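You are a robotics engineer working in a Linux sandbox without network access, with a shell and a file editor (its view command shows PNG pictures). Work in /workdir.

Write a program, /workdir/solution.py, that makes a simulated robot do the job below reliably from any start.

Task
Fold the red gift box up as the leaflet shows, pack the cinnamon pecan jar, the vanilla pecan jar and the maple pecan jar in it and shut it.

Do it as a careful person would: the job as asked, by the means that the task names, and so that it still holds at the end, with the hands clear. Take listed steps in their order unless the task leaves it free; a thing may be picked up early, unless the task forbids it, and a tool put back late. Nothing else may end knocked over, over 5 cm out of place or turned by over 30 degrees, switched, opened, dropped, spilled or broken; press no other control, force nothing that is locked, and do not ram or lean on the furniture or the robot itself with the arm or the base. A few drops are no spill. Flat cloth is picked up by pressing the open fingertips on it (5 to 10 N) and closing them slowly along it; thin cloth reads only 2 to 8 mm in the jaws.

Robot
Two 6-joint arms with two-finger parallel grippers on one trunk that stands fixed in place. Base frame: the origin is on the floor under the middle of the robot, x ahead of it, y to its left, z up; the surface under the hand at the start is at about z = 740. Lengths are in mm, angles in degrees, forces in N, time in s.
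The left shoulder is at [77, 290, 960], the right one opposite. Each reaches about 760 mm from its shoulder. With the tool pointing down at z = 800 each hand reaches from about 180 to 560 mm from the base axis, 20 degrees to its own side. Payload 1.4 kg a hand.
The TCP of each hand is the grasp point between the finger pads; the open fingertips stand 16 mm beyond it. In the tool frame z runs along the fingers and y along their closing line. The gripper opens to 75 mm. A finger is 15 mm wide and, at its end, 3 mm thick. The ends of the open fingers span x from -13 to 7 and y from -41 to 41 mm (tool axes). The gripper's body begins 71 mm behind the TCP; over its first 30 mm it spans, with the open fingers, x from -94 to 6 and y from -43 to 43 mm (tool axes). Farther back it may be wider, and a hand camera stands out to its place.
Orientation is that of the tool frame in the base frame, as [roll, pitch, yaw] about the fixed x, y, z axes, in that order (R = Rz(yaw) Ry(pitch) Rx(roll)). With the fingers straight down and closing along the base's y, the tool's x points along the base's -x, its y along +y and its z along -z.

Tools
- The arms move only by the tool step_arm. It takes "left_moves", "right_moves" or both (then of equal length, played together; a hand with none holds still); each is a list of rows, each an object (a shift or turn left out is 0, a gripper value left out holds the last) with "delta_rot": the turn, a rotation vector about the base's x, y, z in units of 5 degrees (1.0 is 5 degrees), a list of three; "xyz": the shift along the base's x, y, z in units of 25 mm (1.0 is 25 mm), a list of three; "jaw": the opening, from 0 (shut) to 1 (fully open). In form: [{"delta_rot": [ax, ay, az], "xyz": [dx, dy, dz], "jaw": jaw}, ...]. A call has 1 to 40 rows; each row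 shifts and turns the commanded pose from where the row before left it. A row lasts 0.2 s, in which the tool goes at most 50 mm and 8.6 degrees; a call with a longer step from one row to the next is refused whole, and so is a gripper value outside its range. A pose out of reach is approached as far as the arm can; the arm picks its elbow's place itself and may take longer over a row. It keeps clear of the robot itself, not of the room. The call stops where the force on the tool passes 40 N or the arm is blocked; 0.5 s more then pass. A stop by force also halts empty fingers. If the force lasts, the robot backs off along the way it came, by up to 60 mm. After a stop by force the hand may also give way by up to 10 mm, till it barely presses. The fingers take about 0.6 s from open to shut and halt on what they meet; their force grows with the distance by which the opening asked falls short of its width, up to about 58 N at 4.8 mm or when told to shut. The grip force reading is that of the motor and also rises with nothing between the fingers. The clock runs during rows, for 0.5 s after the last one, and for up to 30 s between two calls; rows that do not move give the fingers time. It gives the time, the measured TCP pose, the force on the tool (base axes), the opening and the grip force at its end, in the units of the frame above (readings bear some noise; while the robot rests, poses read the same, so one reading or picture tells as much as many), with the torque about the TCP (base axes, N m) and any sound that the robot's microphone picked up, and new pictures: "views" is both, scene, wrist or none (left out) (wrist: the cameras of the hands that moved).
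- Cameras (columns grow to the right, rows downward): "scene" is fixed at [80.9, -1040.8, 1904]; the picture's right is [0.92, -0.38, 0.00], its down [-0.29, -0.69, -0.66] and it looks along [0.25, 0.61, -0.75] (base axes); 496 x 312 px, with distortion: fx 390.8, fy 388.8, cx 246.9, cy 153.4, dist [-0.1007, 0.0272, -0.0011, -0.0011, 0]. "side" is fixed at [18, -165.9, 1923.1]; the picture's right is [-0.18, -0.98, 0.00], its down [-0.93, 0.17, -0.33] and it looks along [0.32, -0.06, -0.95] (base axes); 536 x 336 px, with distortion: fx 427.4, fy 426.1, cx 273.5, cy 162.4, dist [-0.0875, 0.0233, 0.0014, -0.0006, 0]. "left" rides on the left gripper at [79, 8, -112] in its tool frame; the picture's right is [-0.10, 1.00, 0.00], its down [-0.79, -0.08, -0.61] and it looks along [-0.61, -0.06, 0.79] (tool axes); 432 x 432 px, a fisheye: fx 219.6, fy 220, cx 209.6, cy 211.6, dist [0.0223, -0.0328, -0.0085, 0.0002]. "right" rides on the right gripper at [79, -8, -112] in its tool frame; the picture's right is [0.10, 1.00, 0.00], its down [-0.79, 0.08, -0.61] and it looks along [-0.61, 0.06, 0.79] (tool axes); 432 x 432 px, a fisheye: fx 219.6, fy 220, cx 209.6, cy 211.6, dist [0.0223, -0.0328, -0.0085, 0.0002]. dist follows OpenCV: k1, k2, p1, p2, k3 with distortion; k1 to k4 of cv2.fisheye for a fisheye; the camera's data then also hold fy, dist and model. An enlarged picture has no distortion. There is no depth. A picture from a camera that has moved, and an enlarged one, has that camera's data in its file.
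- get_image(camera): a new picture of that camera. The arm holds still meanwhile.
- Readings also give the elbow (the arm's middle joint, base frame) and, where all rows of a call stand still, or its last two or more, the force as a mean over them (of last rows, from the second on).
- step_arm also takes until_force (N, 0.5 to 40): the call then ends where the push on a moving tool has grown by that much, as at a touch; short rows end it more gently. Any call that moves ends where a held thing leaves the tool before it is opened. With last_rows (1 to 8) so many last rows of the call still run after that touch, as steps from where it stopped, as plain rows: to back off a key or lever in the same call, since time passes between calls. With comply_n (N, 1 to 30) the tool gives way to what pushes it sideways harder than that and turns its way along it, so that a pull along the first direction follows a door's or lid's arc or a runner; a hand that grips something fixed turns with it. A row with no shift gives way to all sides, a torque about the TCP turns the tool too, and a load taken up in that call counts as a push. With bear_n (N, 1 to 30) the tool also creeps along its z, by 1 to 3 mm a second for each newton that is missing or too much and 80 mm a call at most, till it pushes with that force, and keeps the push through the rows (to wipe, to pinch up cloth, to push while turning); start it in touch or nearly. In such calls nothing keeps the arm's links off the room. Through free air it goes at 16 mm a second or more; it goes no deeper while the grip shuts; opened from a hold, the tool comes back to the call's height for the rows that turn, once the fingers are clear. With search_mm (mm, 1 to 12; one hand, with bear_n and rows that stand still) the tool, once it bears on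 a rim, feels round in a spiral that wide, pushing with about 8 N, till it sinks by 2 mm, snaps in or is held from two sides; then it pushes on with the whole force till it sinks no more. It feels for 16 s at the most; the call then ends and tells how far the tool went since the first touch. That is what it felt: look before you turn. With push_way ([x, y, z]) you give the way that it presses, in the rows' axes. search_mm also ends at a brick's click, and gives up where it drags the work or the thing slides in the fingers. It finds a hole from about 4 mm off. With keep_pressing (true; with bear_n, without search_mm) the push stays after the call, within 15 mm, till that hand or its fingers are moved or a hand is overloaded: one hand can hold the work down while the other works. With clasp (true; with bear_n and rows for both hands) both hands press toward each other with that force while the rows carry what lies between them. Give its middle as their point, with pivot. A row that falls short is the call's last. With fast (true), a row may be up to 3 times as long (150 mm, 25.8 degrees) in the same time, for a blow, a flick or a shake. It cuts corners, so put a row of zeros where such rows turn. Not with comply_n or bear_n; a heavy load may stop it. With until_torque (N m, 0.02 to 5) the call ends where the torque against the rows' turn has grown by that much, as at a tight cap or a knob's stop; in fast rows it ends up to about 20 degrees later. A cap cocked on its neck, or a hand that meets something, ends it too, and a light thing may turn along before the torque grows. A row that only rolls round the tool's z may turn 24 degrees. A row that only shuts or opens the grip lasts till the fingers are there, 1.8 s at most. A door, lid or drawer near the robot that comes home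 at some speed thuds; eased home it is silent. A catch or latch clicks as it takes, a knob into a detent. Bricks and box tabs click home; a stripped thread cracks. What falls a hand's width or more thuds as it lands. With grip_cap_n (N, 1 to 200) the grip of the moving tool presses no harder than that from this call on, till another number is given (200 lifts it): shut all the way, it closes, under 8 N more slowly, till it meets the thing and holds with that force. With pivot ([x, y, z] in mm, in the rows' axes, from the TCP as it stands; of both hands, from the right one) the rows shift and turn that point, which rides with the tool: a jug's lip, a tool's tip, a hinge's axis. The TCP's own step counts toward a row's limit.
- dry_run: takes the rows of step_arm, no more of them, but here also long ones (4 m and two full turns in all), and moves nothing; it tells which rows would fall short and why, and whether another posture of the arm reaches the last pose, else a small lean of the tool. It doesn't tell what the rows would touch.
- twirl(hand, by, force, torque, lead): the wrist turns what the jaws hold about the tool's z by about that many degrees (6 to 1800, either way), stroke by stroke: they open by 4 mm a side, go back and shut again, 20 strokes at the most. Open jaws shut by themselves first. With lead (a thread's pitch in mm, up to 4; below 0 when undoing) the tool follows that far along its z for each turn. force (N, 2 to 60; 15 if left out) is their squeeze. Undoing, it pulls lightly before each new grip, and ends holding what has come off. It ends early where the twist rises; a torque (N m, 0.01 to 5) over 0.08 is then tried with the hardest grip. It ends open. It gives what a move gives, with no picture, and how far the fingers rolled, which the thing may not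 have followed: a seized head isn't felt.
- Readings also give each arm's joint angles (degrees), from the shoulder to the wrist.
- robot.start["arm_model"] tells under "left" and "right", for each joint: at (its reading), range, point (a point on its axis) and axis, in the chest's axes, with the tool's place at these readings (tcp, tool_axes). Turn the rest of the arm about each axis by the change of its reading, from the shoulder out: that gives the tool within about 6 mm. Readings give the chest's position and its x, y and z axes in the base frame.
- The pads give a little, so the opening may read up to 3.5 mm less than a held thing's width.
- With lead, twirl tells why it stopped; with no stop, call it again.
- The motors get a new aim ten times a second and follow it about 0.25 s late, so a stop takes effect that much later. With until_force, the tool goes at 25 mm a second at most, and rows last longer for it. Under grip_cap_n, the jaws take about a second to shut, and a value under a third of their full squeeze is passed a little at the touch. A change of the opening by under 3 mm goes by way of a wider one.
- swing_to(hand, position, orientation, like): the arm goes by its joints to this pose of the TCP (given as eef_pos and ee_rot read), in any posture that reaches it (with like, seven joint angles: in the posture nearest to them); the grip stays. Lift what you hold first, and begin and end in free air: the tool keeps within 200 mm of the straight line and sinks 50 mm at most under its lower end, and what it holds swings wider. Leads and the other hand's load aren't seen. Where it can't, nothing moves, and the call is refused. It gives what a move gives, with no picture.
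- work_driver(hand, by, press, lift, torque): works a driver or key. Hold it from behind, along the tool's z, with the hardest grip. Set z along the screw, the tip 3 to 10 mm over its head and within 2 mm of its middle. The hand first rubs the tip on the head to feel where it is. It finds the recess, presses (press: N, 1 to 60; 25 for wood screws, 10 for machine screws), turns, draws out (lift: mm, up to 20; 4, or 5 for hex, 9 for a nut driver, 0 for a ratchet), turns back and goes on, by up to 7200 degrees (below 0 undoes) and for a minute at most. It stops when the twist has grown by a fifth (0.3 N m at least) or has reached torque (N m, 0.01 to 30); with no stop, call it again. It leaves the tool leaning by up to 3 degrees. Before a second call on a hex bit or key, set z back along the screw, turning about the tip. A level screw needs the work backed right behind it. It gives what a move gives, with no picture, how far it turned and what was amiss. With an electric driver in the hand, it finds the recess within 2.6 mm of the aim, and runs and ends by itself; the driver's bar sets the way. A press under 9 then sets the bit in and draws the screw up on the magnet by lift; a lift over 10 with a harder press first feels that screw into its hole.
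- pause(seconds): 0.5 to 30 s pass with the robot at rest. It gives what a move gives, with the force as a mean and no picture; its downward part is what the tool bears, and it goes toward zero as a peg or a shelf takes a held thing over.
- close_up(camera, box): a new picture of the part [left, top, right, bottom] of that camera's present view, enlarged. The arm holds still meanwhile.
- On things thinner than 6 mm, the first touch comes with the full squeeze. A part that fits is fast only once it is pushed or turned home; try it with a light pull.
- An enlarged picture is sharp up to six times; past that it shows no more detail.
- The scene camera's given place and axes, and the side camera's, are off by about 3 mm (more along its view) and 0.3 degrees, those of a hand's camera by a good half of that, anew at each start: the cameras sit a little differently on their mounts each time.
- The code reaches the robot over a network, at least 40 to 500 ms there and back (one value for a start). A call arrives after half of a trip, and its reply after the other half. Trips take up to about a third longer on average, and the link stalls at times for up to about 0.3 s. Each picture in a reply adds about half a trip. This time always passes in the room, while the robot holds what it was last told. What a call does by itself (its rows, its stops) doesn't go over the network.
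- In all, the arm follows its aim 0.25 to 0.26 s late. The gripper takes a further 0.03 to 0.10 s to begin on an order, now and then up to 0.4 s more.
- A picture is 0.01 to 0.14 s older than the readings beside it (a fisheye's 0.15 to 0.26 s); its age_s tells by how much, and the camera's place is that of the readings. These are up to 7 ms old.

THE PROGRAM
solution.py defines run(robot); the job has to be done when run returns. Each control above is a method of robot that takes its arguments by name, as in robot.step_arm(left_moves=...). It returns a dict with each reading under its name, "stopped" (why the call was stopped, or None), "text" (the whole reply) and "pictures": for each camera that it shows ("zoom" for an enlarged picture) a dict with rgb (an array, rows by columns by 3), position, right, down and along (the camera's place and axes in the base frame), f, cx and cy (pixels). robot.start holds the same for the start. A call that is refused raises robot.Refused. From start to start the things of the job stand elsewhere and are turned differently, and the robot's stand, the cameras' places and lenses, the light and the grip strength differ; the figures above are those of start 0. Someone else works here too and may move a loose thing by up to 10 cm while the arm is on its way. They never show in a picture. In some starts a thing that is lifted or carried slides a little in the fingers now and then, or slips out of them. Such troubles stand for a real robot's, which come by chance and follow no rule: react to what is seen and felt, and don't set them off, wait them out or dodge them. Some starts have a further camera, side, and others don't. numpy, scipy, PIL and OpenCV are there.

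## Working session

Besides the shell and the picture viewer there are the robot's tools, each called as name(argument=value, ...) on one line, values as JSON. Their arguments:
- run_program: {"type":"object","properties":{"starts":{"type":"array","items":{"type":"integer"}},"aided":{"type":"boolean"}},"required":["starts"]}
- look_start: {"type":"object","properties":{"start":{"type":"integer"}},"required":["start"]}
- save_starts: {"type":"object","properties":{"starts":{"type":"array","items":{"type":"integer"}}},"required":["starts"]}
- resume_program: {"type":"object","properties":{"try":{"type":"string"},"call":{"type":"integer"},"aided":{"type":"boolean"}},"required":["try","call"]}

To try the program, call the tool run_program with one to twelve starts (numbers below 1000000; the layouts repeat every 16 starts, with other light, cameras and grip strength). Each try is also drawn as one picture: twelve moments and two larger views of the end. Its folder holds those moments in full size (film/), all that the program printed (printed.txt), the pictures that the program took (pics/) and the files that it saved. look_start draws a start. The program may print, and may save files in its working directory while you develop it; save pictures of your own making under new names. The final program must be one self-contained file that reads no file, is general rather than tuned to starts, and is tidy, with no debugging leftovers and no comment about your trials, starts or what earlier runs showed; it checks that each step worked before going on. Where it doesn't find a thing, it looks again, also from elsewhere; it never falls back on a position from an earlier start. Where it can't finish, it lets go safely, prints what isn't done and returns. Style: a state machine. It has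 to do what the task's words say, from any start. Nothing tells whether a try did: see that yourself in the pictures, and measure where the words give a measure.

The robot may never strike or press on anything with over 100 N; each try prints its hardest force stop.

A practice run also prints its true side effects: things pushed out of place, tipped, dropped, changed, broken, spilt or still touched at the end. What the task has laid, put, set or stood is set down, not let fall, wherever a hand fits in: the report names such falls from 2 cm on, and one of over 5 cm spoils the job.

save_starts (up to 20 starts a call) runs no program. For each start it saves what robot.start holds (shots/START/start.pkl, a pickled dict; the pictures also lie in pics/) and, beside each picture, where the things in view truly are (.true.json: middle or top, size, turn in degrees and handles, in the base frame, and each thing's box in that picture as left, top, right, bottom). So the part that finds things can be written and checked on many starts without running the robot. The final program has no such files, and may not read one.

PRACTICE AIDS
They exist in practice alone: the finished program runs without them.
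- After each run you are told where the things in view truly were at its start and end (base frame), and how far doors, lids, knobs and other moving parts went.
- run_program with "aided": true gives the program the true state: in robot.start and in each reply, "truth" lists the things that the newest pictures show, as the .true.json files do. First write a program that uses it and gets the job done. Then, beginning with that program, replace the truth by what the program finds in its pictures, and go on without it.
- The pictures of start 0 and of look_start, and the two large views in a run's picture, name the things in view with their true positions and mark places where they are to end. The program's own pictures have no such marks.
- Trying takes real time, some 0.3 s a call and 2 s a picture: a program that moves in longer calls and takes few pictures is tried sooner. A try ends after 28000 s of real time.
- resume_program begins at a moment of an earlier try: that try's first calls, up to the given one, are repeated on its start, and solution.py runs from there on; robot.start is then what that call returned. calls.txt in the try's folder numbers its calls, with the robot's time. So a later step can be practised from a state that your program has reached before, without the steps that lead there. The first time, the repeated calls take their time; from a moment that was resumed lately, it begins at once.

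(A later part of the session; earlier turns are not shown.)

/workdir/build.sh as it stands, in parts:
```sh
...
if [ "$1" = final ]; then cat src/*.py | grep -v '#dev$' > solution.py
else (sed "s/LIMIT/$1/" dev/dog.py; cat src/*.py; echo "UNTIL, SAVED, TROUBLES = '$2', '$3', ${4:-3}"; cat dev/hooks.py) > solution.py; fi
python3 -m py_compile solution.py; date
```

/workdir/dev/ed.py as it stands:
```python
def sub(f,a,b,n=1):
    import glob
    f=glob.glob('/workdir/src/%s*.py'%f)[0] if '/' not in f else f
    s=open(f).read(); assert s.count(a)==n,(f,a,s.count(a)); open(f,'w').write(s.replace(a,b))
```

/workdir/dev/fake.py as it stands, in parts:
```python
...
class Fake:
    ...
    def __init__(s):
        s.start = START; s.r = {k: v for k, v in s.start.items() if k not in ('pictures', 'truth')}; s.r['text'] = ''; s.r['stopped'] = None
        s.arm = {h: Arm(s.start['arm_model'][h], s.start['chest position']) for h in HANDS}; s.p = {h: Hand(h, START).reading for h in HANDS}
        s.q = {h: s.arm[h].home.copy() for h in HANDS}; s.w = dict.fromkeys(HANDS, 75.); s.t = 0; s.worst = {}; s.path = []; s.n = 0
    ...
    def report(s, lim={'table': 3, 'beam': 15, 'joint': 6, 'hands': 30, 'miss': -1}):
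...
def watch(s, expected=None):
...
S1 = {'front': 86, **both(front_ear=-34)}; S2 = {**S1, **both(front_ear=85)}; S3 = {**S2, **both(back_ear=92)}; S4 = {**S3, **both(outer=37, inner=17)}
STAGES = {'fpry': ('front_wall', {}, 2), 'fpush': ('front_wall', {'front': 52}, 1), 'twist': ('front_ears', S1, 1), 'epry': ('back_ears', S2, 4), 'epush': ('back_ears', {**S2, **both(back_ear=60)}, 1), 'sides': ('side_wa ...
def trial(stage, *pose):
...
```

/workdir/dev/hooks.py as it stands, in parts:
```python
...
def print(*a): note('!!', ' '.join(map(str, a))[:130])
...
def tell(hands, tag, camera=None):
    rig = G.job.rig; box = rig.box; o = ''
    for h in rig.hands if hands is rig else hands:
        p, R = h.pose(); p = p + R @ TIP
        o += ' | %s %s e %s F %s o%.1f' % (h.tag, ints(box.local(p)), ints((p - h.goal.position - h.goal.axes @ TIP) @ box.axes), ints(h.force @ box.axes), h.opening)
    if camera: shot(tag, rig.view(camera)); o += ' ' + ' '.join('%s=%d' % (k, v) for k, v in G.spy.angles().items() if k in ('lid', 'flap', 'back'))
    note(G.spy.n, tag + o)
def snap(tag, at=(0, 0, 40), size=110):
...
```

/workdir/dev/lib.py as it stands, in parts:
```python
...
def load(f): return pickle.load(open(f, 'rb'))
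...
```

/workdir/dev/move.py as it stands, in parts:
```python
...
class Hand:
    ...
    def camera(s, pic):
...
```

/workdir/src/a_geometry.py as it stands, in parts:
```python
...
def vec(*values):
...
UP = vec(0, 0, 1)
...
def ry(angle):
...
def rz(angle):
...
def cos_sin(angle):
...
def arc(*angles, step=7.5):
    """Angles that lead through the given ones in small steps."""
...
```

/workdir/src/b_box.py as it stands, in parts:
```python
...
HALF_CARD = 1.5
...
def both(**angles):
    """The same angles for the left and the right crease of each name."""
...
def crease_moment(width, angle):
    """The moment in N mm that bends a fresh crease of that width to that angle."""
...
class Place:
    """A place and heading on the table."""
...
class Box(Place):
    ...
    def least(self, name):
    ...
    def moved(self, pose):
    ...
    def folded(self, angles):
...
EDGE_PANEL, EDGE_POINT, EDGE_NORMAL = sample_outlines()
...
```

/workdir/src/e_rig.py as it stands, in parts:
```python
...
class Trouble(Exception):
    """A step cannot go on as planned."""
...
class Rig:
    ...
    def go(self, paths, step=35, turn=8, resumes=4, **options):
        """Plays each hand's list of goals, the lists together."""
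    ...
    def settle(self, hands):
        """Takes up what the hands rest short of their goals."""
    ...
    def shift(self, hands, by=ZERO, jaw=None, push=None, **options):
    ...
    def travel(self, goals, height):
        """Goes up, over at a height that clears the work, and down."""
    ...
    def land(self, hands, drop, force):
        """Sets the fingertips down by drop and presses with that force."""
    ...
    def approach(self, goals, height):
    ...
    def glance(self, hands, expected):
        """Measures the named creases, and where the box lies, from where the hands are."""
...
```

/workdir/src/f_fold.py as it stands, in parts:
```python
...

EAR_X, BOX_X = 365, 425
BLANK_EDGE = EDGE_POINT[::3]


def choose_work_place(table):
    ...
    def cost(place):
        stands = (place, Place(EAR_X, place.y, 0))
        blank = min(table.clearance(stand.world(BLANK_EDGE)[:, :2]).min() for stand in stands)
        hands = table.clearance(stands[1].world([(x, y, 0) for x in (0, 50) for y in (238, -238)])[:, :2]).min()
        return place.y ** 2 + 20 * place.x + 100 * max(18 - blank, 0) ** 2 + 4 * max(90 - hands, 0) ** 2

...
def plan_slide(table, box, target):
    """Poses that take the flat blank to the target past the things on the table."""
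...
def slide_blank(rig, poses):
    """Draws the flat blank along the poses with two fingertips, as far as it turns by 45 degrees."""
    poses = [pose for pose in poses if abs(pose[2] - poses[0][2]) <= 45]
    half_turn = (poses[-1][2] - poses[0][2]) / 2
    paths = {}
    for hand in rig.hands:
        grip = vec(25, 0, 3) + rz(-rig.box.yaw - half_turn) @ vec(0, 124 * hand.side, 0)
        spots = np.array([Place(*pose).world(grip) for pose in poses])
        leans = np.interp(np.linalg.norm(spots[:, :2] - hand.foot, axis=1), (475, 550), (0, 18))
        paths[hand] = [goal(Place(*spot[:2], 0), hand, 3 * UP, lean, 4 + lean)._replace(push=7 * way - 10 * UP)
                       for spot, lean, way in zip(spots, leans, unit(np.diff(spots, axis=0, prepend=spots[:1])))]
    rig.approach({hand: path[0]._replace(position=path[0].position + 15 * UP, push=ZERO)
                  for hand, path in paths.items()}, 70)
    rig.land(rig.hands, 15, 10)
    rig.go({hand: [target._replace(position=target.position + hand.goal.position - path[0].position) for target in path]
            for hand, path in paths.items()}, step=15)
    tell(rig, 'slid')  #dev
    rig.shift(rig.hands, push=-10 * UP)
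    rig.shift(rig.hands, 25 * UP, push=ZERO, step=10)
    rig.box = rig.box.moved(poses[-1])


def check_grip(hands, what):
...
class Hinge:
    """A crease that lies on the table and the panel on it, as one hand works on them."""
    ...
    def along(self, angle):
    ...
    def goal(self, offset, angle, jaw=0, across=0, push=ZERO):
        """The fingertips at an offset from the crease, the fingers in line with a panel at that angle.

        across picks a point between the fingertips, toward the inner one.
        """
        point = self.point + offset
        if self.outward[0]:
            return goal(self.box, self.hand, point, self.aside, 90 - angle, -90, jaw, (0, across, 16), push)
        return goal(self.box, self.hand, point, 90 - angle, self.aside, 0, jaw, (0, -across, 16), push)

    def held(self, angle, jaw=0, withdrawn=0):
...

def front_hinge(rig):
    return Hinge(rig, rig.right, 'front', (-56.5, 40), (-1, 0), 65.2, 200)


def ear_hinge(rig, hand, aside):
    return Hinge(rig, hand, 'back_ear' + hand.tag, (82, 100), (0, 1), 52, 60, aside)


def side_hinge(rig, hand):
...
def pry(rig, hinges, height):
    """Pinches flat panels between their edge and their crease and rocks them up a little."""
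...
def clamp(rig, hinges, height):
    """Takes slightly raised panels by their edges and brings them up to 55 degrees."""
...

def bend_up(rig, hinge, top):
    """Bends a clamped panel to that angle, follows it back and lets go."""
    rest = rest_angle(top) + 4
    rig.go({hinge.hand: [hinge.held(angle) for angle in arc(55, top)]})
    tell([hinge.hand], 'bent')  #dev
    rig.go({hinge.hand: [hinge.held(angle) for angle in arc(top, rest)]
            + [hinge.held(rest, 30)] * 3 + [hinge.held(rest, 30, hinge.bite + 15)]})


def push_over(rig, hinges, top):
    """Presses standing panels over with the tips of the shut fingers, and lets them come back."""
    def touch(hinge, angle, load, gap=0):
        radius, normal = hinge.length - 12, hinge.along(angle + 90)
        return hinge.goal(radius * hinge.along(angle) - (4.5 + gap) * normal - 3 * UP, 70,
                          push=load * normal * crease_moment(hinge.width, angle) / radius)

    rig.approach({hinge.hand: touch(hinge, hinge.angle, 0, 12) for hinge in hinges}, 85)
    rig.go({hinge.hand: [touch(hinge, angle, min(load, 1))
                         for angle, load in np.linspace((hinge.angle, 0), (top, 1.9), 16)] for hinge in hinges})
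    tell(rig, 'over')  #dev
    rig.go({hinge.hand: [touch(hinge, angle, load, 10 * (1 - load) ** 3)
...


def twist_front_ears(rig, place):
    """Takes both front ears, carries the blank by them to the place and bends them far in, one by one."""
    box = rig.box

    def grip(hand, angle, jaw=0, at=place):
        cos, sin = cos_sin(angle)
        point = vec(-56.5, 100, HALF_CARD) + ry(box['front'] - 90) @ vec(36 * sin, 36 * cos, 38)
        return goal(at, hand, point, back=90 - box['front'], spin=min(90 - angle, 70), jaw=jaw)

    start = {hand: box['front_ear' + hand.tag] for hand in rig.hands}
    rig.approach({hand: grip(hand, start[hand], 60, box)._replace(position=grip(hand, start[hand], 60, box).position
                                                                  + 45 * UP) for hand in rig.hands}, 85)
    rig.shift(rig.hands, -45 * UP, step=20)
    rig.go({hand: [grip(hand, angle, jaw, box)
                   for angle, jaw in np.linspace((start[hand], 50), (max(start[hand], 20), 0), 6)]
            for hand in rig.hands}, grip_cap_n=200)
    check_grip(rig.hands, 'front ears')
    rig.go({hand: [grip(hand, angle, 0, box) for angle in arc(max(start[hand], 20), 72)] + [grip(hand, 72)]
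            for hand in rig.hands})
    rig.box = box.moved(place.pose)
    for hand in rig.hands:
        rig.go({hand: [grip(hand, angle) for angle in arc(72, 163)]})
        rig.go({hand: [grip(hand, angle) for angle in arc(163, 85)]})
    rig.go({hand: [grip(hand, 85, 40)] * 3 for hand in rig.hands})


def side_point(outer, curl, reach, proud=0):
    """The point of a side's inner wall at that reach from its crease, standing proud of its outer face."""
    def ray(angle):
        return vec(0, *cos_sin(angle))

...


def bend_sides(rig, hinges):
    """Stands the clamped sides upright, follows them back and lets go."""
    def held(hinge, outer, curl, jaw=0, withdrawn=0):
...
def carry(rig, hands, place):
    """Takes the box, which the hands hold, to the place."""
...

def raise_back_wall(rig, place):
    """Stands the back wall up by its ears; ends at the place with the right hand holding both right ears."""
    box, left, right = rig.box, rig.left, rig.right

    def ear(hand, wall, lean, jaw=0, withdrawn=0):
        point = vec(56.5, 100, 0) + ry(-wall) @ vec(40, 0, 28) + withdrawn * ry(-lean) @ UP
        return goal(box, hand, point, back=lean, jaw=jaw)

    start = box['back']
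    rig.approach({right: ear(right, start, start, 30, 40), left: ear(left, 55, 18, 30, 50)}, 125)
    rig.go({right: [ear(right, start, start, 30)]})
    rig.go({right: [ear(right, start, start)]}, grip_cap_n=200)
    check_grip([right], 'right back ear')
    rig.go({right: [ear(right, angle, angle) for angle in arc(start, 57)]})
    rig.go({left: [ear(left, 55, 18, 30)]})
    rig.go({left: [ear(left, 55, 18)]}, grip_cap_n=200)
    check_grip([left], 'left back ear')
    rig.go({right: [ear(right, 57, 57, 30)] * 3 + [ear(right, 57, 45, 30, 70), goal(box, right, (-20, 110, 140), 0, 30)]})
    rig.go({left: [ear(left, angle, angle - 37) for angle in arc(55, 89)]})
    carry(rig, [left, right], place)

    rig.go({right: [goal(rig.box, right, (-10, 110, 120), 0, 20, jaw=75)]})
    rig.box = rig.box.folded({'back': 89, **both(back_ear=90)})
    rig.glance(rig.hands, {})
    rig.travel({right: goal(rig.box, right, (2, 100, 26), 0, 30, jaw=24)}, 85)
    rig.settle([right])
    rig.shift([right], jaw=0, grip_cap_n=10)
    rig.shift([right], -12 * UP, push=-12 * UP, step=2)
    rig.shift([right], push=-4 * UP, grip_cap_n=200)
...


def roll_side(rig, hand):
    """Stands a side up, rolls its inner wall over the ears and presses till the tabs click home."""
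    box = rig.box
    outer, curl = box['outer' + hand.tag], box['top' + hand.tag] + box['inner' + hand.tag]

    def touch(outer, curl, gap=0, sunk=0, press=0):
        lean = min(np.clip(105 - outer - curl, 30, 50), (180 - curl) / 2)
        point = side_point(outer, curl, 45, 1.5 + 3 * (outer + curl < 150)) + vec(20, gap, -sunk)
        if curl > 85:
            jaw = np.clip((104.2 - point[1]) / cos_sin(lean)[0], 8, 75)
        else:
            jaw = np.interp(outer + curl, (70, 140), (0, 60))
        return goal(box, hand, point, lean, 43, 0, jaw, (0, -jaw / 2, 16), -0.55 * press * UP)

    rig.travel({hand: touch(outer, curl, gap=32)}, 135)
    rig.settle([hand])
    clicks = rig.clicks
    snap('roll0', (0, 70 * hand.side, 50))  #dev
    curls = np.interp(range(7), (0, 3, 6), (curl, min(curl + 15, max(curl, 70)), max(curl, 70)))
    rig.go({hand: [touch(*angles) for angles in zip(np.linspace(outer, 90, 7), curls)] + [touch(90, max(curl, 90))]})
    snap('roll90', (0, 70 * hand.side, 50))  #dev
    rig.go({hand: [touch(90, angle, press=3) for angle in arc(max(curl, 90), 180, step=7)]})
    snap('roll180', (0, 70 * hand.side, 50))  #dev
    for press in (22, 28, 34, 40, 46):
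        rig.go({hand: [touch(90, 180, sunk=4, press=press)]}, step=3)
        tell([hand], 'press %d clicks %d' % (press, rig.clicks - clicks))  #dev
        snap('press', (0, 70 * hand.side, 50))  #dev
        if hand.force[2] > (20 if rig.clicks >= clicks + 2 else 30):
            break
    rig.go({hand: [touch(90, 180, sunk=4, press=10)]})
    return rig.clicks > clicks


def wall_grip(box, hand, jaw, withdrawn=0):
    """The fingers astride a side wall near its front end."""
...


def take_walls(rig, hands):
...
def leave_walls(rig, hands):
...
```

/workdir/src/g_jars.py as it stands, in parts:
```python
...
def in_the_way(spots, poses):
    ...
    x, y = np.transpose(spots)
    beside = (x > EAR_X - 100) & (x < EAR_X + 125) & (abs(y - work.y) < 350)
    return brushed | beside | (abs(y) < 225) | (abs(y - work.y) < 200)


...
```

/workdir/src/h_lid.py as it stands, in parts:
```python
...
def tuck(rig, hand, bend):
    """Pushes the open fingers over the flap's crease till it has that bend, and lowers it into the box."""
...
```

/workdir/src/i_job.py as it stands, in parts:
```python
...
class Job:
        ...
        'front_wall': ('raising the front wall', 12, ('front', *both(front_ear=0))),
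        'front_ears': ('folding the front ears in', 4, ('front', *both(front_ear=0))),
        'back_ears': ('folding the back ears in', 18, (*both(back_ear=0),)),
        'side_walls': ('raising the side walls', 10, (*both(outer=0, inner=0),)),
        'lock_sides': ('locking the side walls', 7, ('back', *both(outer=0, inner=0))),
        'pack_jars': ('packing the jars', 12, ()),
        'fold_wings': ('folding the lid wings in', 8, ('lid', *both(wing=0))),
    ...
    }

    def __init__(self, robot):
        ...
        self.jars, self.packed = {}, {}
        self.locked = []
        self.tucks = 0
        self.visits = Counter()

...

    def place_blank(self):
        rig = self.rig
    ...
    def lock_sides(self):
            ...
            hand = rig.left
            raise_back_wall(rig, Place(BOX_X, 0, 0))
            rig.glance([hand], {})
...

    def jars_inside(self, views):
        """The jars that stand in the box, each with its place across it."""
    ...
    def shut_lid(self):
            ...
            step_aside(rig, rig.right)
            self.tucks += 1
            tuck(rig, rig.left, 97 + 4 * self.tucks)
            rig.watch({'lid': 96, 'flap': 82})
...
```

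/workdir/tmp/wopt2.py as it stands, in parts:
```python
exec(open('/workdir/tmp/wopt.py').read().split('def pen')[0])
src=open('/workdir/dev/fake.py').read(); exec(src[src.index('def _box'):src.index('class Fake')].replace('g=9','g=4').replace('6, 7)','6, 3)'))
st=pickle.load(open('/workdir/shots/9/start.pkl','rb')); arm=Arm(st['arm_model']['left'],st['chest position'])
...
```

```bash
cd /workdir
python3 - <<'EOF'
import sys; sys.path.insert(0,'dev')
from ed import sub
sub('f','''EAR_X, BOX_X = 365, 425
BLANK_EDGE = EDGE_POINT[::3]

''','''MIDDLE = Place(425, 0, 0)
BLANK_EDGE = EDGE_POINT[::3]


def ear_place(work):
    """The place, nearer than the work place, at which the hands reach the back ears."""
    return Place(360 - 0.55 * max(abs(work.y) - 20, 0), work.y, 0)

''')
sub('f','''        stands = (place, Place(EAR_X, place.y, 0))''','''        stands = (place, ear_place(place))''')
sub('f','''4 * max(90 - hands, 0) ** 2''','''6 * max(70 - hands, 0) ** 2''')
sub('f','''    """Draws the flat blank along the poses with two fingertips, as far as it turns by 45 degrees."""''','''    """Draws the blank along the poses with two fingertips, as far as it turns by 45 degrees."""''')
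sub('f','''    paths = {}
    for hand in rig.hands:
        grip = vec(25, 0, 3) + rz(-rig.box.yaw - half_turn) @ vec(0, 124 * hand.side, 0)
''','''    spread, out = (124, 0) if max(rig.box['outerL'], rig.box['outerR']) < 10 else (64, 8)
    paths = {}
    for hand in rig.hands:
        grip = vec(10, 0, 3) + rz(-rig.box.yaw - half_turn) @ vec(0, spread * hand.side, 0)
''')
sub('f','''        paths[hand] = [goal(Place(*spot[:2], 0), hand, 3 * UP, lean, 4 + lean)._replace(push=7 * way - 10 * UP)''','''        paths[hand] = [goal(Place(*spot[:2], 0), hand, 3 * UP, out + lean, 4 + lean)._replace(push=7 * way - 10 * UP)''')
sub('f','''                  for hand, path in paths.items()}, 70)''','''                  for hand, path in paths.items()}, 110)''')
sub('f','''def front_hinge(rig):
    return Hinge(rig, rig.right, 'front', (-56.5, 40), (-1, 0), 65.2, 200)''','''def front_hinge(rig, aside):
    return Hinge(rig, rig.left if rig.box.y > 10 else rig.right, 'front', (-56.5, 40), (-1, 0), 65.2, 200, aside)''')
sub('f','''def push_over(rig, hinges, top):
    """Presses standing panels over with the tips of the shut fingers, and lets them come back."""
    def touch(hinge, angle, load, gap=0):
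        radius, normal = hinge.length - 12, hinge.along(angle + 90)
        return hinge.goal(radius * hinge.along(angle) - (4.5 + gap) * normal - 3 * UP, 70,
                          push=load * normal * crease_moment(hinge.width, angle) / radius)
''','''def push_over(rig, hinges, top, last_force=0):
    """Presses standing panels over with the tips of the shut fingers, and lets them come back."""
    def touch(hinge, angle, load, gap=0):
        radius, normal = hinge.length - 11, hinge.along(angle + 90)
        force = crease_moment(hinge.width, angle) / radius + np.interp(angle, (125, top), (0, last_force))
        return hinge.goal(radius * hinge.along(angle) - (4.5 + gap) * normal - 3 * UP, 70, push=load * force * normal)
''')
a=open('src/f_fold.py').read()
i=a.index('def twist_front_ears'); j=a.index('def side_point')
a=a[:i]+'''def twist_front_ears(rig, place):
    """Takes both front ears, carries the blank by them to the place and bends them far in, one by one."""
    box = rig.box

    def grip(hand, angle, jaw=0, at=place, tilt=0, lift=0):
        cos, sin = cos_sin(angle)
        point = vec(-56.5, 100, HALF_CARD + lift) + ry(box['front'] - 90) @ vec(36 * sin, 36 * cos, 38)
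        return goal(at, hand, point, -tilt * cos, 90 - box['front'] + tilt * sin, min(90 - angle, 60), jaw)

    start = {hand: box['front_ear' + hand.tag] for hand in rig.hands}
    rig.approach({hand: grip(hand, start[hand], 60, box, lift=45) for hand in rig.hands}, 85)
    rig.shift(rig.hands, -45 * UP, step=20)
    rig.go({hand: [grip(hand, angle, jaw, box)
                   for angle, jaw in np.linspace((start[hand], 50), (max(start[hand], 30), 0), 6)]
            for hand in rig.hands}, grip_cap_n=200)
    check_grip(rig.hands, 'front ears')
    rig.go({hand: [grip(hand, angle, 0, box) for angle in arc(max(start[hand], 30), 72)]
            + [grip(hand, 72, jaw, tilt=tilt) for jaw, tilt in ((0, 0), (0, 0), (8, 0), (8, 0), (8, 12), (8, 12), (0, 12))]
            for hand in rig.hands})
    rig.box = box.moved(place.pose)
    check_grip(rig.hands, 'front ears')
    for hand in rig.hands:
        rig.go({hand: [grip(hand, angle, tilt=12) for angle in arc(72, 163)]})
        rig.go({hand: [grip(hand, angle, tilt=12) for angle in arc(163, 85)]})
    rig.shift(rig.hands, jaw=40)


'''+a[j:]
i=a.index('def roll_side'); j=a.index('def wall_grip')
a=a[:i]+'''def roll_side(rig, hand):
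    """Stands a side up, rolls its inner wall over the ears and presses till the tabs click home."""
    box, clicks = rig.box, rig.clicks
    outer, curl = box['outer' + hand.tag], box['top' + hand.tag] + box['inner' + hand.tag]

    def touch(outer, curl, gap=0, press=0):
        lean = min(np.clip(105 - outer - curl, 30, 50), (180 - curl) / 2)
        point = side_point(outer, curl, 45, 1.5 + 3 * (outer + curl < 150)) + vec(20 + press / 2, gap, -press / 3)
        if curl > 85:
            jaw = np.clip((104.2 - point[1]) / cos_sin(lean)[0], 8, 75)
        else:
            jaw = np.interp(outer + curl, (70, 140), (0, 60))
        return goal(box, hand, point, lean, 43, 0, jaw, (0, -jaw / 2, 16), -press * UP)

    rig.travel({hand: touch(outer, curl, gap=32)}, 135)
    rig.settle([hand])
    curls = np.interp(range(7), (0, 3, 6), (curl, min(curl + 15, max(curl, 70)), max(curl, 70)))
    rig.go({hand: [touch(*angles) for angles in zip(np.linspace(outer, 90, 7), curls)] + [touch(90, max(curl, 90))]})
    for start in (max(curl, 90), 150, 150):
        rig.go({hand: [touch(90, angle, press=1.5) for angle in arc(start, 180, step=7)]})
        snap('roll180', (0, 70 * hand.side, 50))  #dev
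        for press in (12, 15, 18, 21, 24):
            rig.go({hand: [touch(90, 180, press=press)]}, step=3)
            tell([hand], 'press %d clicks %d' % (press, rig.clicks - clicks), hand)  #dev
            if hand.force[2] > (19 if rig.clicks >= clicks + 2 else 30):
                break
        rig.go({hand: [touch(90, 180, press=press)._replace(push=-3 * UP)]})
        if rig.clicks >= clicks + 2:
            return
    rig.go({hand: [touch(90, angle) for angle in arc(180, 90)] + [touch(50, 85, gap=32)]})
    raise Trouble('the tabs did not click home')


'''+a[j:]
open('src/f_fold.py','w').write(a)
sub('f','''goal(rig.box, right, (2, 100, 26), 0, 30, jaw=24)}, 85)''','''goal(rig.box, right, (4, 100, 22), 0, 35, jaw=24)}, 85)''')
sub('f','''-12 * UP, push=-12 * UP, step=2)''','''-8 * UP, push=-12 * UP, step=2)''')
sub('g','''    beside = (x > EAR_X - 100) & (x < EAR_X + 125) & (abs(y - work.y) < 350)''','''    beside = (abs(x - ear_place(work).x - 12) < 112) & (abs(y - work.y) < 350)''')
sub('h','Place(BOX_X, 0, 0)','MIDDLE')
a=open('src/i_job.py').read()
i=a.index('    def place_blank'); j=a.index('    def jars_inside')
a=a[:i]+'''    def slide_to(self, place, tolerance=(22, 25, 8)):
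        """Slides the blank toward the place unless it lies there, and tells whether it did."""
        rig = self.rig
        if (np.abs(rig.box.pose - place.pose) < tolerance).all():
            return False
        slide_blank(rig, plan_slide(self.table, rig.box, place))
        rig.watch()
        return True

    def place_blank(self):
        return 'place_blank' if self.slide_to(self.work, (12, 15, 6)) else 'front_wall'

    def make_room(self, hand):
        """Takes the other hand out of this one's way."""
        other = self.rig.other(hand)
        self.rig.travel({other: goal(self.rig.box, other, (0, 240, 110), 10)}, 110)

    def front_wall(self):
        rig, hinge = self.rig, front_hinge(self.rig, 10)
        if hinge.angle > 83 - 2 * self.visits['push_over']:
            return 'front_ears'
        if self.slide_to(self.work):
            pass
        elif hinge.angle < 12:
            self.make_room(hinge.hand)
            pry(rig, [hinge], 40)
        elif hinge.angle < 38:
            self.make_room(hinge.hand)
            clamp(rig, [hinge], 40)
            bend_up(rig, hinge, 108)
            rig.watch({'front': 52})
        else:
            holder = rig.other(hinge.hand)
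            rig.approach({holder: goal(rig.box, holder, (38, 62, 13), 20, 10)}, 90)
            rig.land([holder], 10, 27)
            self.visits['push_over'] += 1
            push_over(rig, [front_hinge(rig, 20)], 158, 12 + 4 * self.visits['push_over'])
            rig.watch({'front': 84, **both(front_ear=-25)})
        return 'front_wall'

    def front_ears(self):
        if self.rig.box.least('front_ear') > 72:
            return 'back_ears'
        if not self.slide_to(self.work, (45, 35, 8)):
            twist_front_ears(self.rig, ear_place(self.work))
            self.rig.watch({'front': self.rig.box['front'], **both(front_ear=85)})
        return 'front_ears'

    def back_ears(self):
        rig = self.rig
        if rig.box.least('back_ear') > 80:
            return 'side_walls'
        hinges = [ear_hinge(rig, hand, 20) for hand in rig.hands]
        hinge = next((hinge for hinge in hinges if hinge.angle < 40), None)
        if self.slide_to(ear_place(self.work)):
            pass
        elif not hinge:
            push_over(rig, hinges, 172)
            rig.watch(both(back_ear=95))
        elif hinge.angle < 12:
            self.make_room(hinge.hand)
            pry(rig, [ear_hinge(rig, hinge.hand, 13)], 90)
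        else:
            self.make_room(hinge.hand)
            clamp(rig, [hinge], 40)
            bend_up(rig, hinge, 118)
            rig.watch({hinge.name: 60})
        return 'back_ears'

    def side_walls(self):
        rig = self.rig
        hinges = [side_hinge(rig, hand) for hand in rig.hands if rig.box['outer' + hand.tag] < 20]
        flat = [hinge for hinge in hinges if hinge.angle < 12]
        if self.slide_to(ear_place(self.work), (30, 30, 8)):
            pass
        elif flat:
            pry(rig, flat, 90)
        elif hinges:
            clamp(rig, hinges, 40)
            bend_sides(rig, hinges)
            rig.watch(both(outer=38, inner=22))
        else:
            return 'lock_left'
        return 'side_walls'

    def lock(self, hand):
        """Locks that hand's side while the other hand holds the box."""
        rig = self.rig
        roll_side(rig, hand)
        folds = {'outer': 90, 'top': 80, 'inner': 99, 'front_ear': 89.5, 'back_ear': 89.5}
        rig.box = rig.box.folded({'front': 87, 'back': 83, **{name + hand.tag: folds[name] for name in folds}})
        leave_walls(rig, rig.hands)
        rig.watch({name: rig.box[name] for name in ('back', 'outerL', 'outerR')})

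    def lock_left(self):
        if self.rig.box['outerL'] > 80:
            return 'lock_right'
        if not self.slide_to(ear_place(self.work), (30, 30, 8)):
            raise_back_wall(self.rig, MIDDLE)
            self.rig.glance([self.rig.left], {})
            self.lock(self.rig.left)
        return 'lock_left'

    def lock_right(self):
        if self.rig.box['outerR'] > 80:
            return 'pack_jars'
        take_walls(self.rig, [self.rig.left])
        carry(self.rig, [self.rig.left], MIDDLE)
        self.rig.glance(self.rig.hands, {})
        self.lock(self.rig.right)
        return 'lock_right'

    def centre_box(self):
        """Takes the standing box back to the middle if it has left it, and tells whether it had."""
        rig = self.rig
        if (np.abs(rig.box.pose - MIDDLE.pose) < (18, 30, 7)).all():
            return False
        take_walls(rig, rig.hands)
        carry(rig, rig.hands, MIDDLE)
        leave_walls(rig, rig.hands)
        rig.watch()
        return True

'''+a[j:]
open('src/i_job.py','w').write(a)
sub('i','Place(BOX_X, 0, 0)','MIDDLE')
sub('i','''        'lock_sides': ('locking the side walls', 7, ('back', *both(outer=0, inner=0))),
''','''        'lock_left': ('locking the left wall', 6, ('back', *both(outer=0, inner=0))),
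        'lock_right': ('locking the right wall', 4, ('outerR', 'innerR')),
''')
sub('i','''        self.locked = []
        self.tucks = 0
''','')
sub('i','''            self.tucks += 1
            tuck(rig, rig.left, 97 + 4 * self.tucks)''','''            self.visits['tuck'] += 1
            tuck(rig, rig.left, 97 + 4 * self.visits['tuck'])''')
sub('i',"'folding the front ears in', 4","'folding the front ears in', 6")
sub('dev/hooks.py',"if k in ('lid', 'flap', 'back'))","if k in ('lid', 'flap', 'back', 'front', 'top' + camera.tag))")
sub('dev/fake.py',"'lock': ('lock_sides', S4, 2)}","'lock': ('lock_left', S4, 1), 'lockr': ('lock_right', {**S4, 'back': 83}, 1)}\nJob.slide_to = lambda *a: False")
EOF
timeout 550 python3 dev/fake.py fpry,fpush 378,420,462 -130,-60,0,12,110 0;  python3 dev/fake.py twist 380,470 -130,-60,0,110 -8,8 | sed 's/table=[-0-9]*([a-z@0-9]*)//g'
```

```text
fpry yaw 0 x 378 -130: beam=13(rbody@15) | -60: beam=13(rbody@15) | 0: beam=13(rbody@15) | 12: beam=13(lbody@15) | 110: beam=13(lbody@15)
fpry yaw 0 x 420 -130: ok | -60: ok | 0: ok | 12: ok | 110: ok
fpry yaw 0 x 462 -130: table=2(rfinger@5) | -60: table=2(rfinger@5) | 0: table=1(rfinger@5) joint=5(r3@9) | 12: table=1(lfinger@5) | 110: table=2(lfinger@5)
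fpush yaw 0 x 378 -130: ok | -60: ok | 0: ok | 12: ok | 110: ok
fpush yaw 0 x 420 -130: ok | -60: ok | 0: ok | 12: ok | 110: ok
fpush yaw 0 x 462 -130: miss=-6(L@6) | -60: ok | 0: ok | 12: ok | 110: ok
twist yaw -8 x 380 -130: hands=22(arms@7) | -60: hands=24(arms@7) | 0: hands=28(arms@7) | 110: joint=1(r5@1)
twist yaw -8 x 470 -130: hands=22(arms@7) | -60: hands=24(arms@7) | 0: hands=28(arms@7) | 110: ok
twist yaw 8 x 380 -130: joint=0(l5@1) hands=22(arms@7) | -60: hands=24(arms@7) | 0: hands=28(arms@7) | 110: ok
twist yaw 8 x 470 -130: hands=22(arms@7) | -60: hands=24(arms@7) | 0: hands=28(arms@7) | 110: ok
```

```bash
cd /workdir && cat > dev/t_reach.py <<'EOF'
from fake import *
import re
for st in sys.argv[1].split(','):
  for y in (-110,-55,0,20,60):
    p=ear_place(Place(400,y,0)); s=np.sign(y) or 1
    print(st,p.pose,' | '.join(re.sub(r'table=[012]\S*','',trial(st,*(p.pose+d)).report()) for d in ((0,0,0),(12,12*s,3*s),(22,25*s,0),(-22,0,0))))
EOF
cd dev; python3 t_reach.py epry,epush,sides,lock; python3 fake.py lockr 425 0 0; cd ..; cat dev/t_map.py; python3 dev/t_map.py '068*'
```

```text
epry [ 310. -110.    0.] miss=-31(L@17)  joint=0(l3@18) | miss=-34(L@11) table=-2(lfinger@5) joint=3(l3@6) | miss=-276(L@12) table=-192(lfinger@13) joint=3(l3@18) |  joint=4(l3@18)
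epry [341. -55.   0.]  |  | miss=-15(L@8)  joint=2(l3@12) | 
epry [360.   0.   0.] ok |  |  | ok
epry [360.  20.   0.]  |  |  | ok
epry [338.  60.   0.]  |  | miss=-23(R@28)  joint=3(r3@29) | 
epush [ 310. -110.    0.] ok | ok | ok | ok
epush [341. -55.   0.] ok | ok | ok | ok
epush [360.   0.   0.] ok | ok | ok | ok
epush [360.  20.   0.] ok | ok | ok | ok
epush [338.  60.   0.] ok | ok | ok | ok
sides [ 310. -110.    0.] ok |  |  | ok
sides [341. -55.   0.] ok | ok | ok | ok
sides [360.   0.   0.] ok | ok | ok | ok
sides [360.  20.   0.] ok | ok | ok | ok
sides [338.  60.   0.] ok | ok | ok | ok
import sys; sys.path.insert(0,'/workdir/dev')
from lib import *
ims=[]; R=types.SimpleNamespace(reaches=lambda *a:True)
for f in sorted(sum((glob.glob('/workdir/runs/%s/map.pkl'%a) for a in sys.argv[1:]),[])):
    vs,pose,jars=load(f); vs=[fat(v) for v in vs]; box=Box(*pose); t=TableMap(vs,box,jars); work=choose_work_place(t)
    im = np.dstack([t.inland > 0, (t.inland > 0) & (t.free > 0), (t.inland > 0) & (t.free > 0)]).astype('u1') * 200
    for b, c in ((box, (0, 0, 255)), (Box(*work.pose), (0, 128, 0))): im[tuple(t.cells(outline_of(b)[:, :2]).T)] = c
    poses=plan_slide(t,box,work); st=load('/workdir/shots/9/start.pkl'); H=[Hand(n,st) for n in('left','right')]; px=lambda s: tuple(int(v) for v in t.cells(s)[::-1]); o=''
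    for j in JARS:
        s=jars[j]; cv2.circle(im, px(s), 6, (0, 128, 255)); h=H[int(s[1]<0)]; others=[v for k,v in jars.items() if k!=j]
        if in_the_way([s],poses)[0] or not plan_grasp(R,h,s,PACK_LEAN,t,others):
            try: take,put=plan_parking(R,h,s,t,others,poses); jars[j]=put.place.pose[:2]; cv2.line(im,px(s),px(jars[j]),(0,0,0)); cv2.circle(im, px(jars[j]), 6, (0, 0, 0)); o+=' %s %s->%s'%(j[0],s.round(),jars[j])
            except Trouble as e: o+=' %s FAIL'%j
    print(f.split('/')[-2],work.pose,t.front,o); ims.append(label(im[::-1,::-1],f.split('/')[-2]))
tile(ims,4)
068_start0 [400.   0.   0.] 128.0  c [577. 125.]->[580. 240.]
068_start1 [400. -80.   0.] 196.0  c [670.  63.]->[580. 240.] v [481. 179.]->[460. 280.]
068_start12 [400.  25.   0.] 148.0 
068_start13 [400.   0.   0.] 144.0  c [436. 297.]->[500. 300.]
068_start15 [400. -85.   0.] 196.0  c [390. 223.]->[440. 280.] v [538. 171.]->[560. 240.]
068_start2 [435.   0.   0.] 292.0  c [560. 192.]->[520. 380.]
068_start3 [400. -80.   0.] 188.0  v [420. 196.]->[400. 300.] m [ 466. -358.]->[ 300. -460.]
068_start4 [400.  85.   0.] 136.0  c [407. 405.]->[400. 460.] v [389. 296.]->[500. 360.]
068_start5 [400.   0.   0.] 148.0  m [ 290. -207.]->[ 280. -460.]
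068_start6 [400. -80.   0.] 188.0 
068_start7 [ 400. -130.    0.] 236.0  m [ 345. -404.]->[ 340. -500.]
068_start8 [400. -30.   0.] 188.0  c [439. 293.]->[440. 340.] v [505. 157.]->[520. 240.]Traceback (most recent call last):
  File "/workdir/dev/t_reach.py", line 6, in <module>
    print(st,p.pose,' | '.join(re.sub(r'table=[012]\S*','',trial(st,*(p.pose+d)).report()) for d in ((0,0,0),(12,12*s,3*s),(22,25*s,0),(-22,0,0))))
                    ~~~~~~~~~~^^^^^^^^^^^^^^^^^^^^^^^^^^^^^^^^^^^^^^^^^^^^^^^^^^^^^^^^^^^^^^^^^^^^^^^^^^^^^^^^^^^^^^^^^^^^^^^^^^^^^^^^^^^^^^^^^^^^
  File "/workdir/dev/t_reach.py", line 6, in <genexpr>
    print(st,p.pose,' | '.join(re.sub(r'table=[012]\S*','',trial(st,*(p.pose+d)).report()) for d in ((0,0,0),(12,12*s,3*s),(22,25*s,0),(-22,0,0))))
                                                           ~~~~~^^^^^^^^^^^^^^^^
  File "/workdir/dev/fake.py", line 86, in trial
    for _ in range(n): getattr(job, state)()
                       ~~~~~~~~~~~~~~~~~~~^^
  File "<string>", line 1609, in lock_left
  File "<string>", line 1597, in lock
  File "<string>", line 1144, in roll_side
fake.Trouble: the tabs did not click home
Traceback (most recent call last):
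  File "/workdir/dev/fake.py", line 93, in <module>
    print(st, 'yaw', yaw, 'x', x, ' | '.join('%d: %s' % (y, trial(st, x, y, yaw).report()) for y in ys), flush=True)
                                  ~~~~~~~~~~^^^^^^^^^^^^^^^^^^^^^^^^^^^^^^^^^^^^^^^^^^^^^^^^^^^^^^^^^^^
  File "/workdir/dev/fake.py", line 93, in <genexpr>
    print(st, 'yaw', yaw, 'x', x, ' | '.join('%d: %s' % (y, trial(st, x, y, yaw).report()) for y in ys), flush=True)
                                                            ~~~~~^^^^^^^^^^^^^^^
  File "/workdir/dev/fake.py", line 86, in trial
    for _ in range(n): getattr(job, state)()
                       ~~~~~~~~~~~~~~~~~~~^^
  File "<string>", line 1618, in lock_right
  File "<string>", line 1597, in lock
  File "<string>", line 1144, in roll_side
Trouble: the tabs did not click home
```

View /workdir/tmp/a.png

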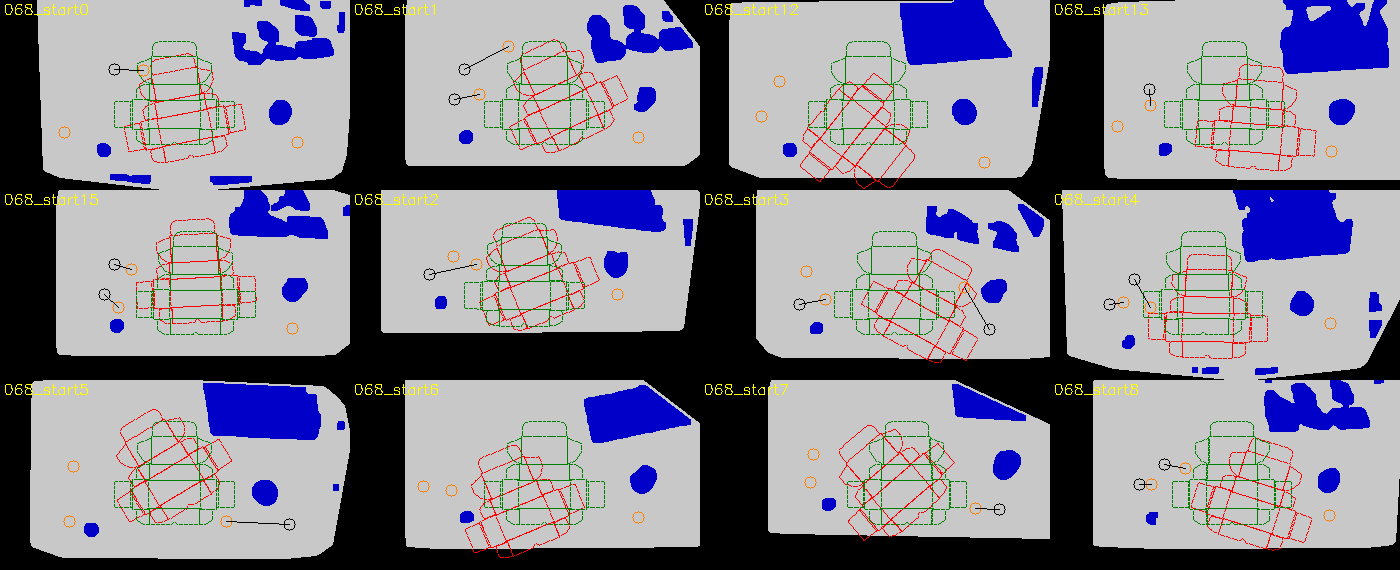

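```bash
cd /workdir && python3 - <<'EOF'
import json,glob
for s in (1,4,7,12):
    T={}
    for f in glob.glob(f'shots/{s}/pics/*.true.json'):
        d=json.load(open(f))
        for t in (d if isinstance(d,list) else d.get('things',d.get('truth',[]))): T[t['name']]=t
    for k,t in T.items():
        if 'ring' in k or 'leaf' in k or 'ramek' in k: print(s,{a:b for a,b in t.items() if a not in('box',)})
EOF
```

```text
1 {'name': 'large flame ring', 'centre': [305.0, 230.0, 749.0], 'size': [58.0, 58.0, 18.0], 'yaw': -81.0, 'tilt': 0, 'foot_top_z': [740.0, 758.0]}
7 {'name': 'large flame ring', 'centre': [355.0, 180.0, 749.0], 'size': [58.0, 58.0, 18.0], 'yaw': -81.0, 'tilt': 0, 'foot_top_z': [740.0, 758.0]}
12 {'name': 'large flame ring', 'centre': [255.0, 330.0, 749.0], 'size': [58.0, 58.0, 18.0], 'yaw': -81.0, 'tilt': 0, 'foot_top_z': [740.0, 758.0]}
```

```bash
cd /workdir && python3 - <<'EOF'
import sys; sys.path.insert(0,'dev')
from ed import sub
sub('f','''Place(360 - 0.55 * max(abs(work.y) - 20, 0), work.y, 0)''','''Place(np.interp(abs(work.y), (20, 65), (360, 335)), work.y, 0)''')
sub('f','''        return goal(self.box, self.hand, point, 90 - angle, self.aside, 0, jaw, (0, -across, 16), push)''','''        way = self.outward[1]
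        return goal(self.box, self.hand, point, way * (90 - angle), self.aside, 0, jaw, (0, -way * across, 16), push)''')
sub('f','''def ear_hinge(rig, hand, aside):
    return Hinge(rig, hand, 'back_ear' + hand.tag, (82, 100), (0, 1), 52, 60, aside)
''','''def ear_hinge(rig, hand, aside, crossed=False):
    """The back ear on that hand's side; crossed, the other hand works on it."""
    worker, way = (rig.other(hand), -1) if crossed else (hand, 1)
    return Hinge(rig, worker, 'back_ear' + hand.tag, (82, 100 * way), (0, way), 52, 60, aside)
''')
sub('i','''            self.make_room(hinge.hand)
            pry(rig, [ear_hinge(rig, hinge.hand, 13)], 90)''','''            hinge = ear_hinge(rig, hinge.hand, 12, crossed=hinge.hand.side * rig.box.y < -65)
            self.make_room(hinge.hand)
            pry(rig, [hinge], 90)''')
sub('i','''            bend_up(rig, hinge, 118)
            rig.watch({hinge.name: 60})''','''            bend_up(rig, hinge, 110)
            rig.watch({hinge.name: 55})''')
sub('i','ear_hinge(rig, hand, 20) for hand in rig.hands]\n        hinge','ear_hinge(rig, hand, 22) for hand in rig.hands]\n        hinge')
sub('i','(0, 240, 110), 10)}','(0, 275, 110), 10)}')
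sub('dev/fake.py',"s.r['text'] = '';","s.r['text'] = 'heard click click';")
sub('dev/t_reach.py',"(-110,-55,0,20,60)","(-130,-80,-55,0,25,85)")
EOF
cd dev; python3 t_reach.py epry,epush,sides,lock; python3 fake.py lockr 425 0 0
```

```text
epry [ 335. -130.    0.]  | miss=-11(L@17)  | miss=-346(L@18) table=-177(lfinger@19) | 
epry [335. -80.   0.] table=-1(rfinger@5) | table=-2(rfinger@5) | table=-1(rfinger@5) | table=-1(rfinger@5)
epry [341. -55.   0.]  | miss=-1(R@1) table=-3(rfinger@5) | table=-3(rfinger@5) | 
epry [360.   0.   0.] ok |  |  | ok
epry [357.  25.   0.]  |  |  | ok
epry [335.  85.   0.] table=-1(lfinger@25) | table=-1(lfinger@25) | table=-1(lfinger@25) | 
epush [ 335. -130.    0.] ok | ok | ok | ok
epush [335. -80.   0.] ok | ok | ok | ok
epush [341. -55.   0.] ok | ok | ok | ok
epush [360.   0.   0.] ok | ok | ok | ok
epush [357.  25.   0.] ok | ok | ok | ok
epush [335.  85.   0.] ok | ok | ok | ok
sides [ 335. -130.    0.]  |  |  joint=4(l3@16) | 
sides [335. -80.   0.] ok | ok |  | ok
sides [341. -55.   0.] ok | ok | ok | ok
sides [360.   0.   0.] ok | ok | ok | ok
sides [357.  25.   0.] ok | ok | ok | ok
sides [335.  85.   0.] ok | ok |  | ok
lock [ 335. -130.    0.] table=-8(lfinger@24) | table=-8(lfinger@24) | table=-8(lfinger@24) | table=-8(lfinger@24) beam=0(lcamera@8)
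lock [335. -80.   0.] table=-8(lfinger@24) | table=-8(lfinger@24) | table=-8(lfinger@24) | table=-8(lfinger@24) beam=0(lcamera@8)
lock [341. -55.   0.] table=-8(lfinger@24) | table=-8(lfinger@24) | table=-8(lfinger@24) | table=-8(lfinger@24) beam=5(lcamera@8)
lock [360.   0.   0.] table=-8(lfinger@24) | miss=-1(R@0) table=-8(lfinger@24) joint=0(r3@1) | miss=-298(R@0) table=-178(rfinger@1) joint=1(r3@1) | table=-8(lfinger@24)
lock [357.  25.   0.] table=-8(lfinger@24) | miss=-32(R@0) table=-8(lfinger@24) joint=0(r3@1) | miss=-57(R@0) table=-8(lfinger@24) joint=2(r3@1) | table=-8(lfinger@24)
lock [335.  85.   0.] table=-8(lfinger@24) joint=2(r3@1) | miss=-16(R@0) table=-8(lfinger@24) joint=1(r3@1) | miss=-49(R@0) table=-8(lfinger@24) joint=0(r3@1) | table=-8(lfinger@24) beam=0(lcamera@8)
lockr yaw 0 x 425 0: table=-8(rfinger@12)
```

```bash
cd /workdir && python3 - <<'EOF'
import sys; sys.path.insert(0,'dev')
from ed import sub
sub('i','''            bend_up(rig, hinge, 110)
            rig.watch({hinge.name: 55})''','''            bend_up(rig, hinge)''')
sub('i','''            bend_up(rig, hinge, 108)
            rig.watch({'front': 52})''','''            bend_up(rig, hinge)''')
sub('f','def bend_up(rig, hinge, top):','def bend_up(rig, hinge, top=106):')
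sub('f','''[hinge.held(rest, 30, hinge.bite + 15)]})
''','''[hinge.held(rest, 30, hinge.bite + 15)]})
    rig.watch({hinge.name: rest - 5})
''')
sub('f','''            + [grip(hand, 72, jaw, tilt=tilt) for jaw, tilt in ((0, 0), (0, 0), (8, 0), (8, 0), (8, 12), (8, 12), (0, 12))]
            for hand in rig.hands})
    rig.box = box.moved(place.pose)
''','''            + [grip(hand, 72)] for hand in rig.hands})
    rig.box = box.moved(place.pose)
    rig.shift(rig.hands, jaw=8)
    rig.go({hand: [grip(hand, 72, jaw, tilt=17) for jaw in (8, 8, 0)] for hand in rig.hands})
''')
sub('f','tilt=12','tilt=17',2)
a=open('src/f_fold.py').read()
i=a.index('def raise_back_wall'); j=a.index("    rig.travel({right: goal(rig.box, right, (4, 100, 22)")
a=a[:i]+'''def raise_back_wall(rig, place):
    """Stands the back wall up by its ears; ends at the place with the right hand holding the right ears."""
    left, right = rig.hands

    def ear(hand, wall, lean, jaw=0, withdrawn=0):
        point = vec(56.5, 100, 0) + ry(-wall) @ vec(40, 0, 28) + withdrawn * ry(-lean) @ UP
        return goal(rig.box, hand, point, back=lean, jaw=jaw)

    start = rig.box['back']
    rig.approach({right: ear(right, start, start + 15, 30, 40), left: ear(left, 55, 18, 30, 50)}, 125)
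    rig.go({right: [ear(right, start, start, 30)]})
    rig.shift([right], jaw=0, grip_cap_n=200)
    check_grip([right], 'right back ear')
    rig.go({right: [ear(right, angle, angle) for angle in arc(start, 57)]})
    rig.go({left: [ear(left, 55, 18, 30)]})
    rig.shift([left], jaw=0, grip_cap_n=200)
    check_grip([left], 'left back ear')
    carry(rig, rig.hands, place)
    rig.go({right: [ear(right, 57, 57, 30)] * 3
            + [ear(right, 57, 45, 30, 70), goal(rig.box, right, (-20, 110, 140), 0, 30)]})
    rig.go({left: [ear(left, angle, angle - 37) for angle in arc(55, 89)]})

    rig.go({right: [goal(rig.box, right, (-10, 110, 120), 0, 20, jaw=75)]})
    rig.box = rig.box.folded({'back': 89, **both(back_ear=90)})
    rig.glance(rig.hands, {})
'''+a[j:]
open('src/f_fold.py','w').write(a)
EOF
cd dev; python3 t_reach.py lock | sed 's/table=-8(lfinger@2.)//g'; python3 fake.py twist 400 -130,0,85 0; cd ..; grep -n "cinnamon" runs/069_start1/log.txt | head; sed -n 1,60p runs/069_start4/log.txt | grep -B8 -A6 "passed" | cut -c1-170; cat dev/t_jar.py; ls runs/069_start1/*jar*
```

```text
lock [ 335. -130.    0.]  |  |  | 
lock [335. -80.   0.]  |  |  | 
lock [341. -55.   0.]  |  |  | 
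lock [360.   0.   0.]  |  |  | 
lock [357.  25.   0.]  |  |  | 
lock [335.  85.   0.]  |  | miss=-3(R@1)  | 
twist yaw 0 x 400 -130: ok | 0: ok | 85: ok
9:  28 jars maple 306,-458 (304,-457,761) cinnamon 678,52 (677,51,761) vanilla 483,182 (485,178,761)
15:  park cinnamon [678.   51.6 -40. ] [580. 260. -20.] 49
16:  35 cinnamon at 678,52 true 677,51,761 seen 
17:  !! putting the jars out of the way: the cinnamon jar is not where it was
21:  54 jars maple 306,-459 (304,-457,761) cinnamon 675,54 (677,51,761) vanilla 483,182 (485,178,761)
26:  park cinnamon [675.4  53.6 -30. ] [580. 260. -20.] 45
27:  62 cinnamon at 675,54 true 677,51,761 seen 
28:  !! putting the jars out of the way: the cinnamon jar is not where it was
34:  90 jars maple 305,-457 (304,-457,761) cinnamon 676,54 (677,51,761) vanilla 483,181 (485,178,761)
39:  park cinnamon [676.4  54.5 -40. ] [580. 260. -20.] 49
  28 jars maple 323,-423 (328,-422,761) cinnamon 406,406 (411,401,761) vanilla 389,299 (394,294,761)
  work [400.  85.   0.] front 136.0
# 29 clear_jars t=26 real=31
   > 30 every row is in reach
   > 31 every row is in reach
   > 32 every row is in reach
  park cinnamon [406.2 405.7   0. ] [400. 460.  10.] 28
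  34 cinnamon at 406,406 true 428,445,762 seen cinnamon 412,420 0.48
   > 35 stopped in row 4 (left hand): the force on the tool passed its limit at 45 N
  !! putting the jars out of the way: stopped in row 4 (left hand): the force on the tool passed its limit at 45 N (the readings are fr
# 35 clear_jars t=34 real=35
  38 trouble | L 104,357,48 e 0,0,0 F 1,-1,6 o74.5 | R 130,-404,201 e -1,-1,1 F 0,0,0 o75.0
  45 look 308,65,-1 err -4,1,0 L341/0.97(0,0,0) R351/0.96(0,-1,0) 
  54 jars maple 323,-424 (328,-422,761) cinnamon 431,475 (437,468,761) vanilla 390,300 (394,294,761)
# 54 clear_jars t=51 real=57
   > 55 every row is in reach
import sys,re,json; sys.path.insert(0,'/workdir/dev')
from lib import *
def truth(s):
    T={}
    for f in glob.glob('/workdir/shots/%d/pics/*.true.json'%(s%16)):
        j=json.load(open(f))
        for t in j if isinstance(j,list) else j.get('things') or j.get('truth'):
            if 'pecan' in t['name']: T[t['name'].split()[0]]=vec(*t['centre'][:2])
    return T
for d in sorted(sum((glob.glob('/workdir/runs/'+a) for a in sys.argv[1:]),[])):
    s=int(d.split('start')[1]); T=truth(s); e=vec(*map(int,re.search(r'err (\S+)',open(d+'/log.txt').read())[1].split(',')[:2])); o=''
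    vs=[fat(v) for v in load(sorted(glob.glob(d+'/*_survey.pkl'))[0])]; L=[l for v in vs for l in find_lids(v) if l.score>.06]; J=find_jars(vs)
    for j in JARS:
        g=[l for l in L if l.jar==j and np.linalg.norm(l.spot-e-T[j])<28]; b=[l for l in L if l.jar==j and np.linalg.norm(l.spot-e-T[j])>=28]
        o+=' %s %d/%.2f%s %s'%(j[0],len(g),sum(l.score for l in g),' FP%d/%.2f'%(len(b),max(l.score for l in b)) if b else '',(J[j]-e-T[j]).round().astype(int) if j in J else None)
    o+=' |'
    for f in sorted(glob.glob(d+'/*_jar.pkl'))[:2]:
        v,spot=load(f); o+=' '+','.join('%s%s%.2f'%(l.jar[0],(l.spot-e-T[l.jar]).round().astype(int),l.score) for l in find_lids(fat(v),spot-130,spot+130,cell=1.))+';'
    print(s,o.replace('[ ','[').replace('  ',' '))
runs/069_start1/0035_jar.jpg
runs/069_start1/0035_jar.pkl
runs/069_start1/0062_jar.jpg
runs/069_start1/0062_jar.pkl
runs/069_start1/0097_jar.jpg
runs/069_start1/0097_jar.pkl
```

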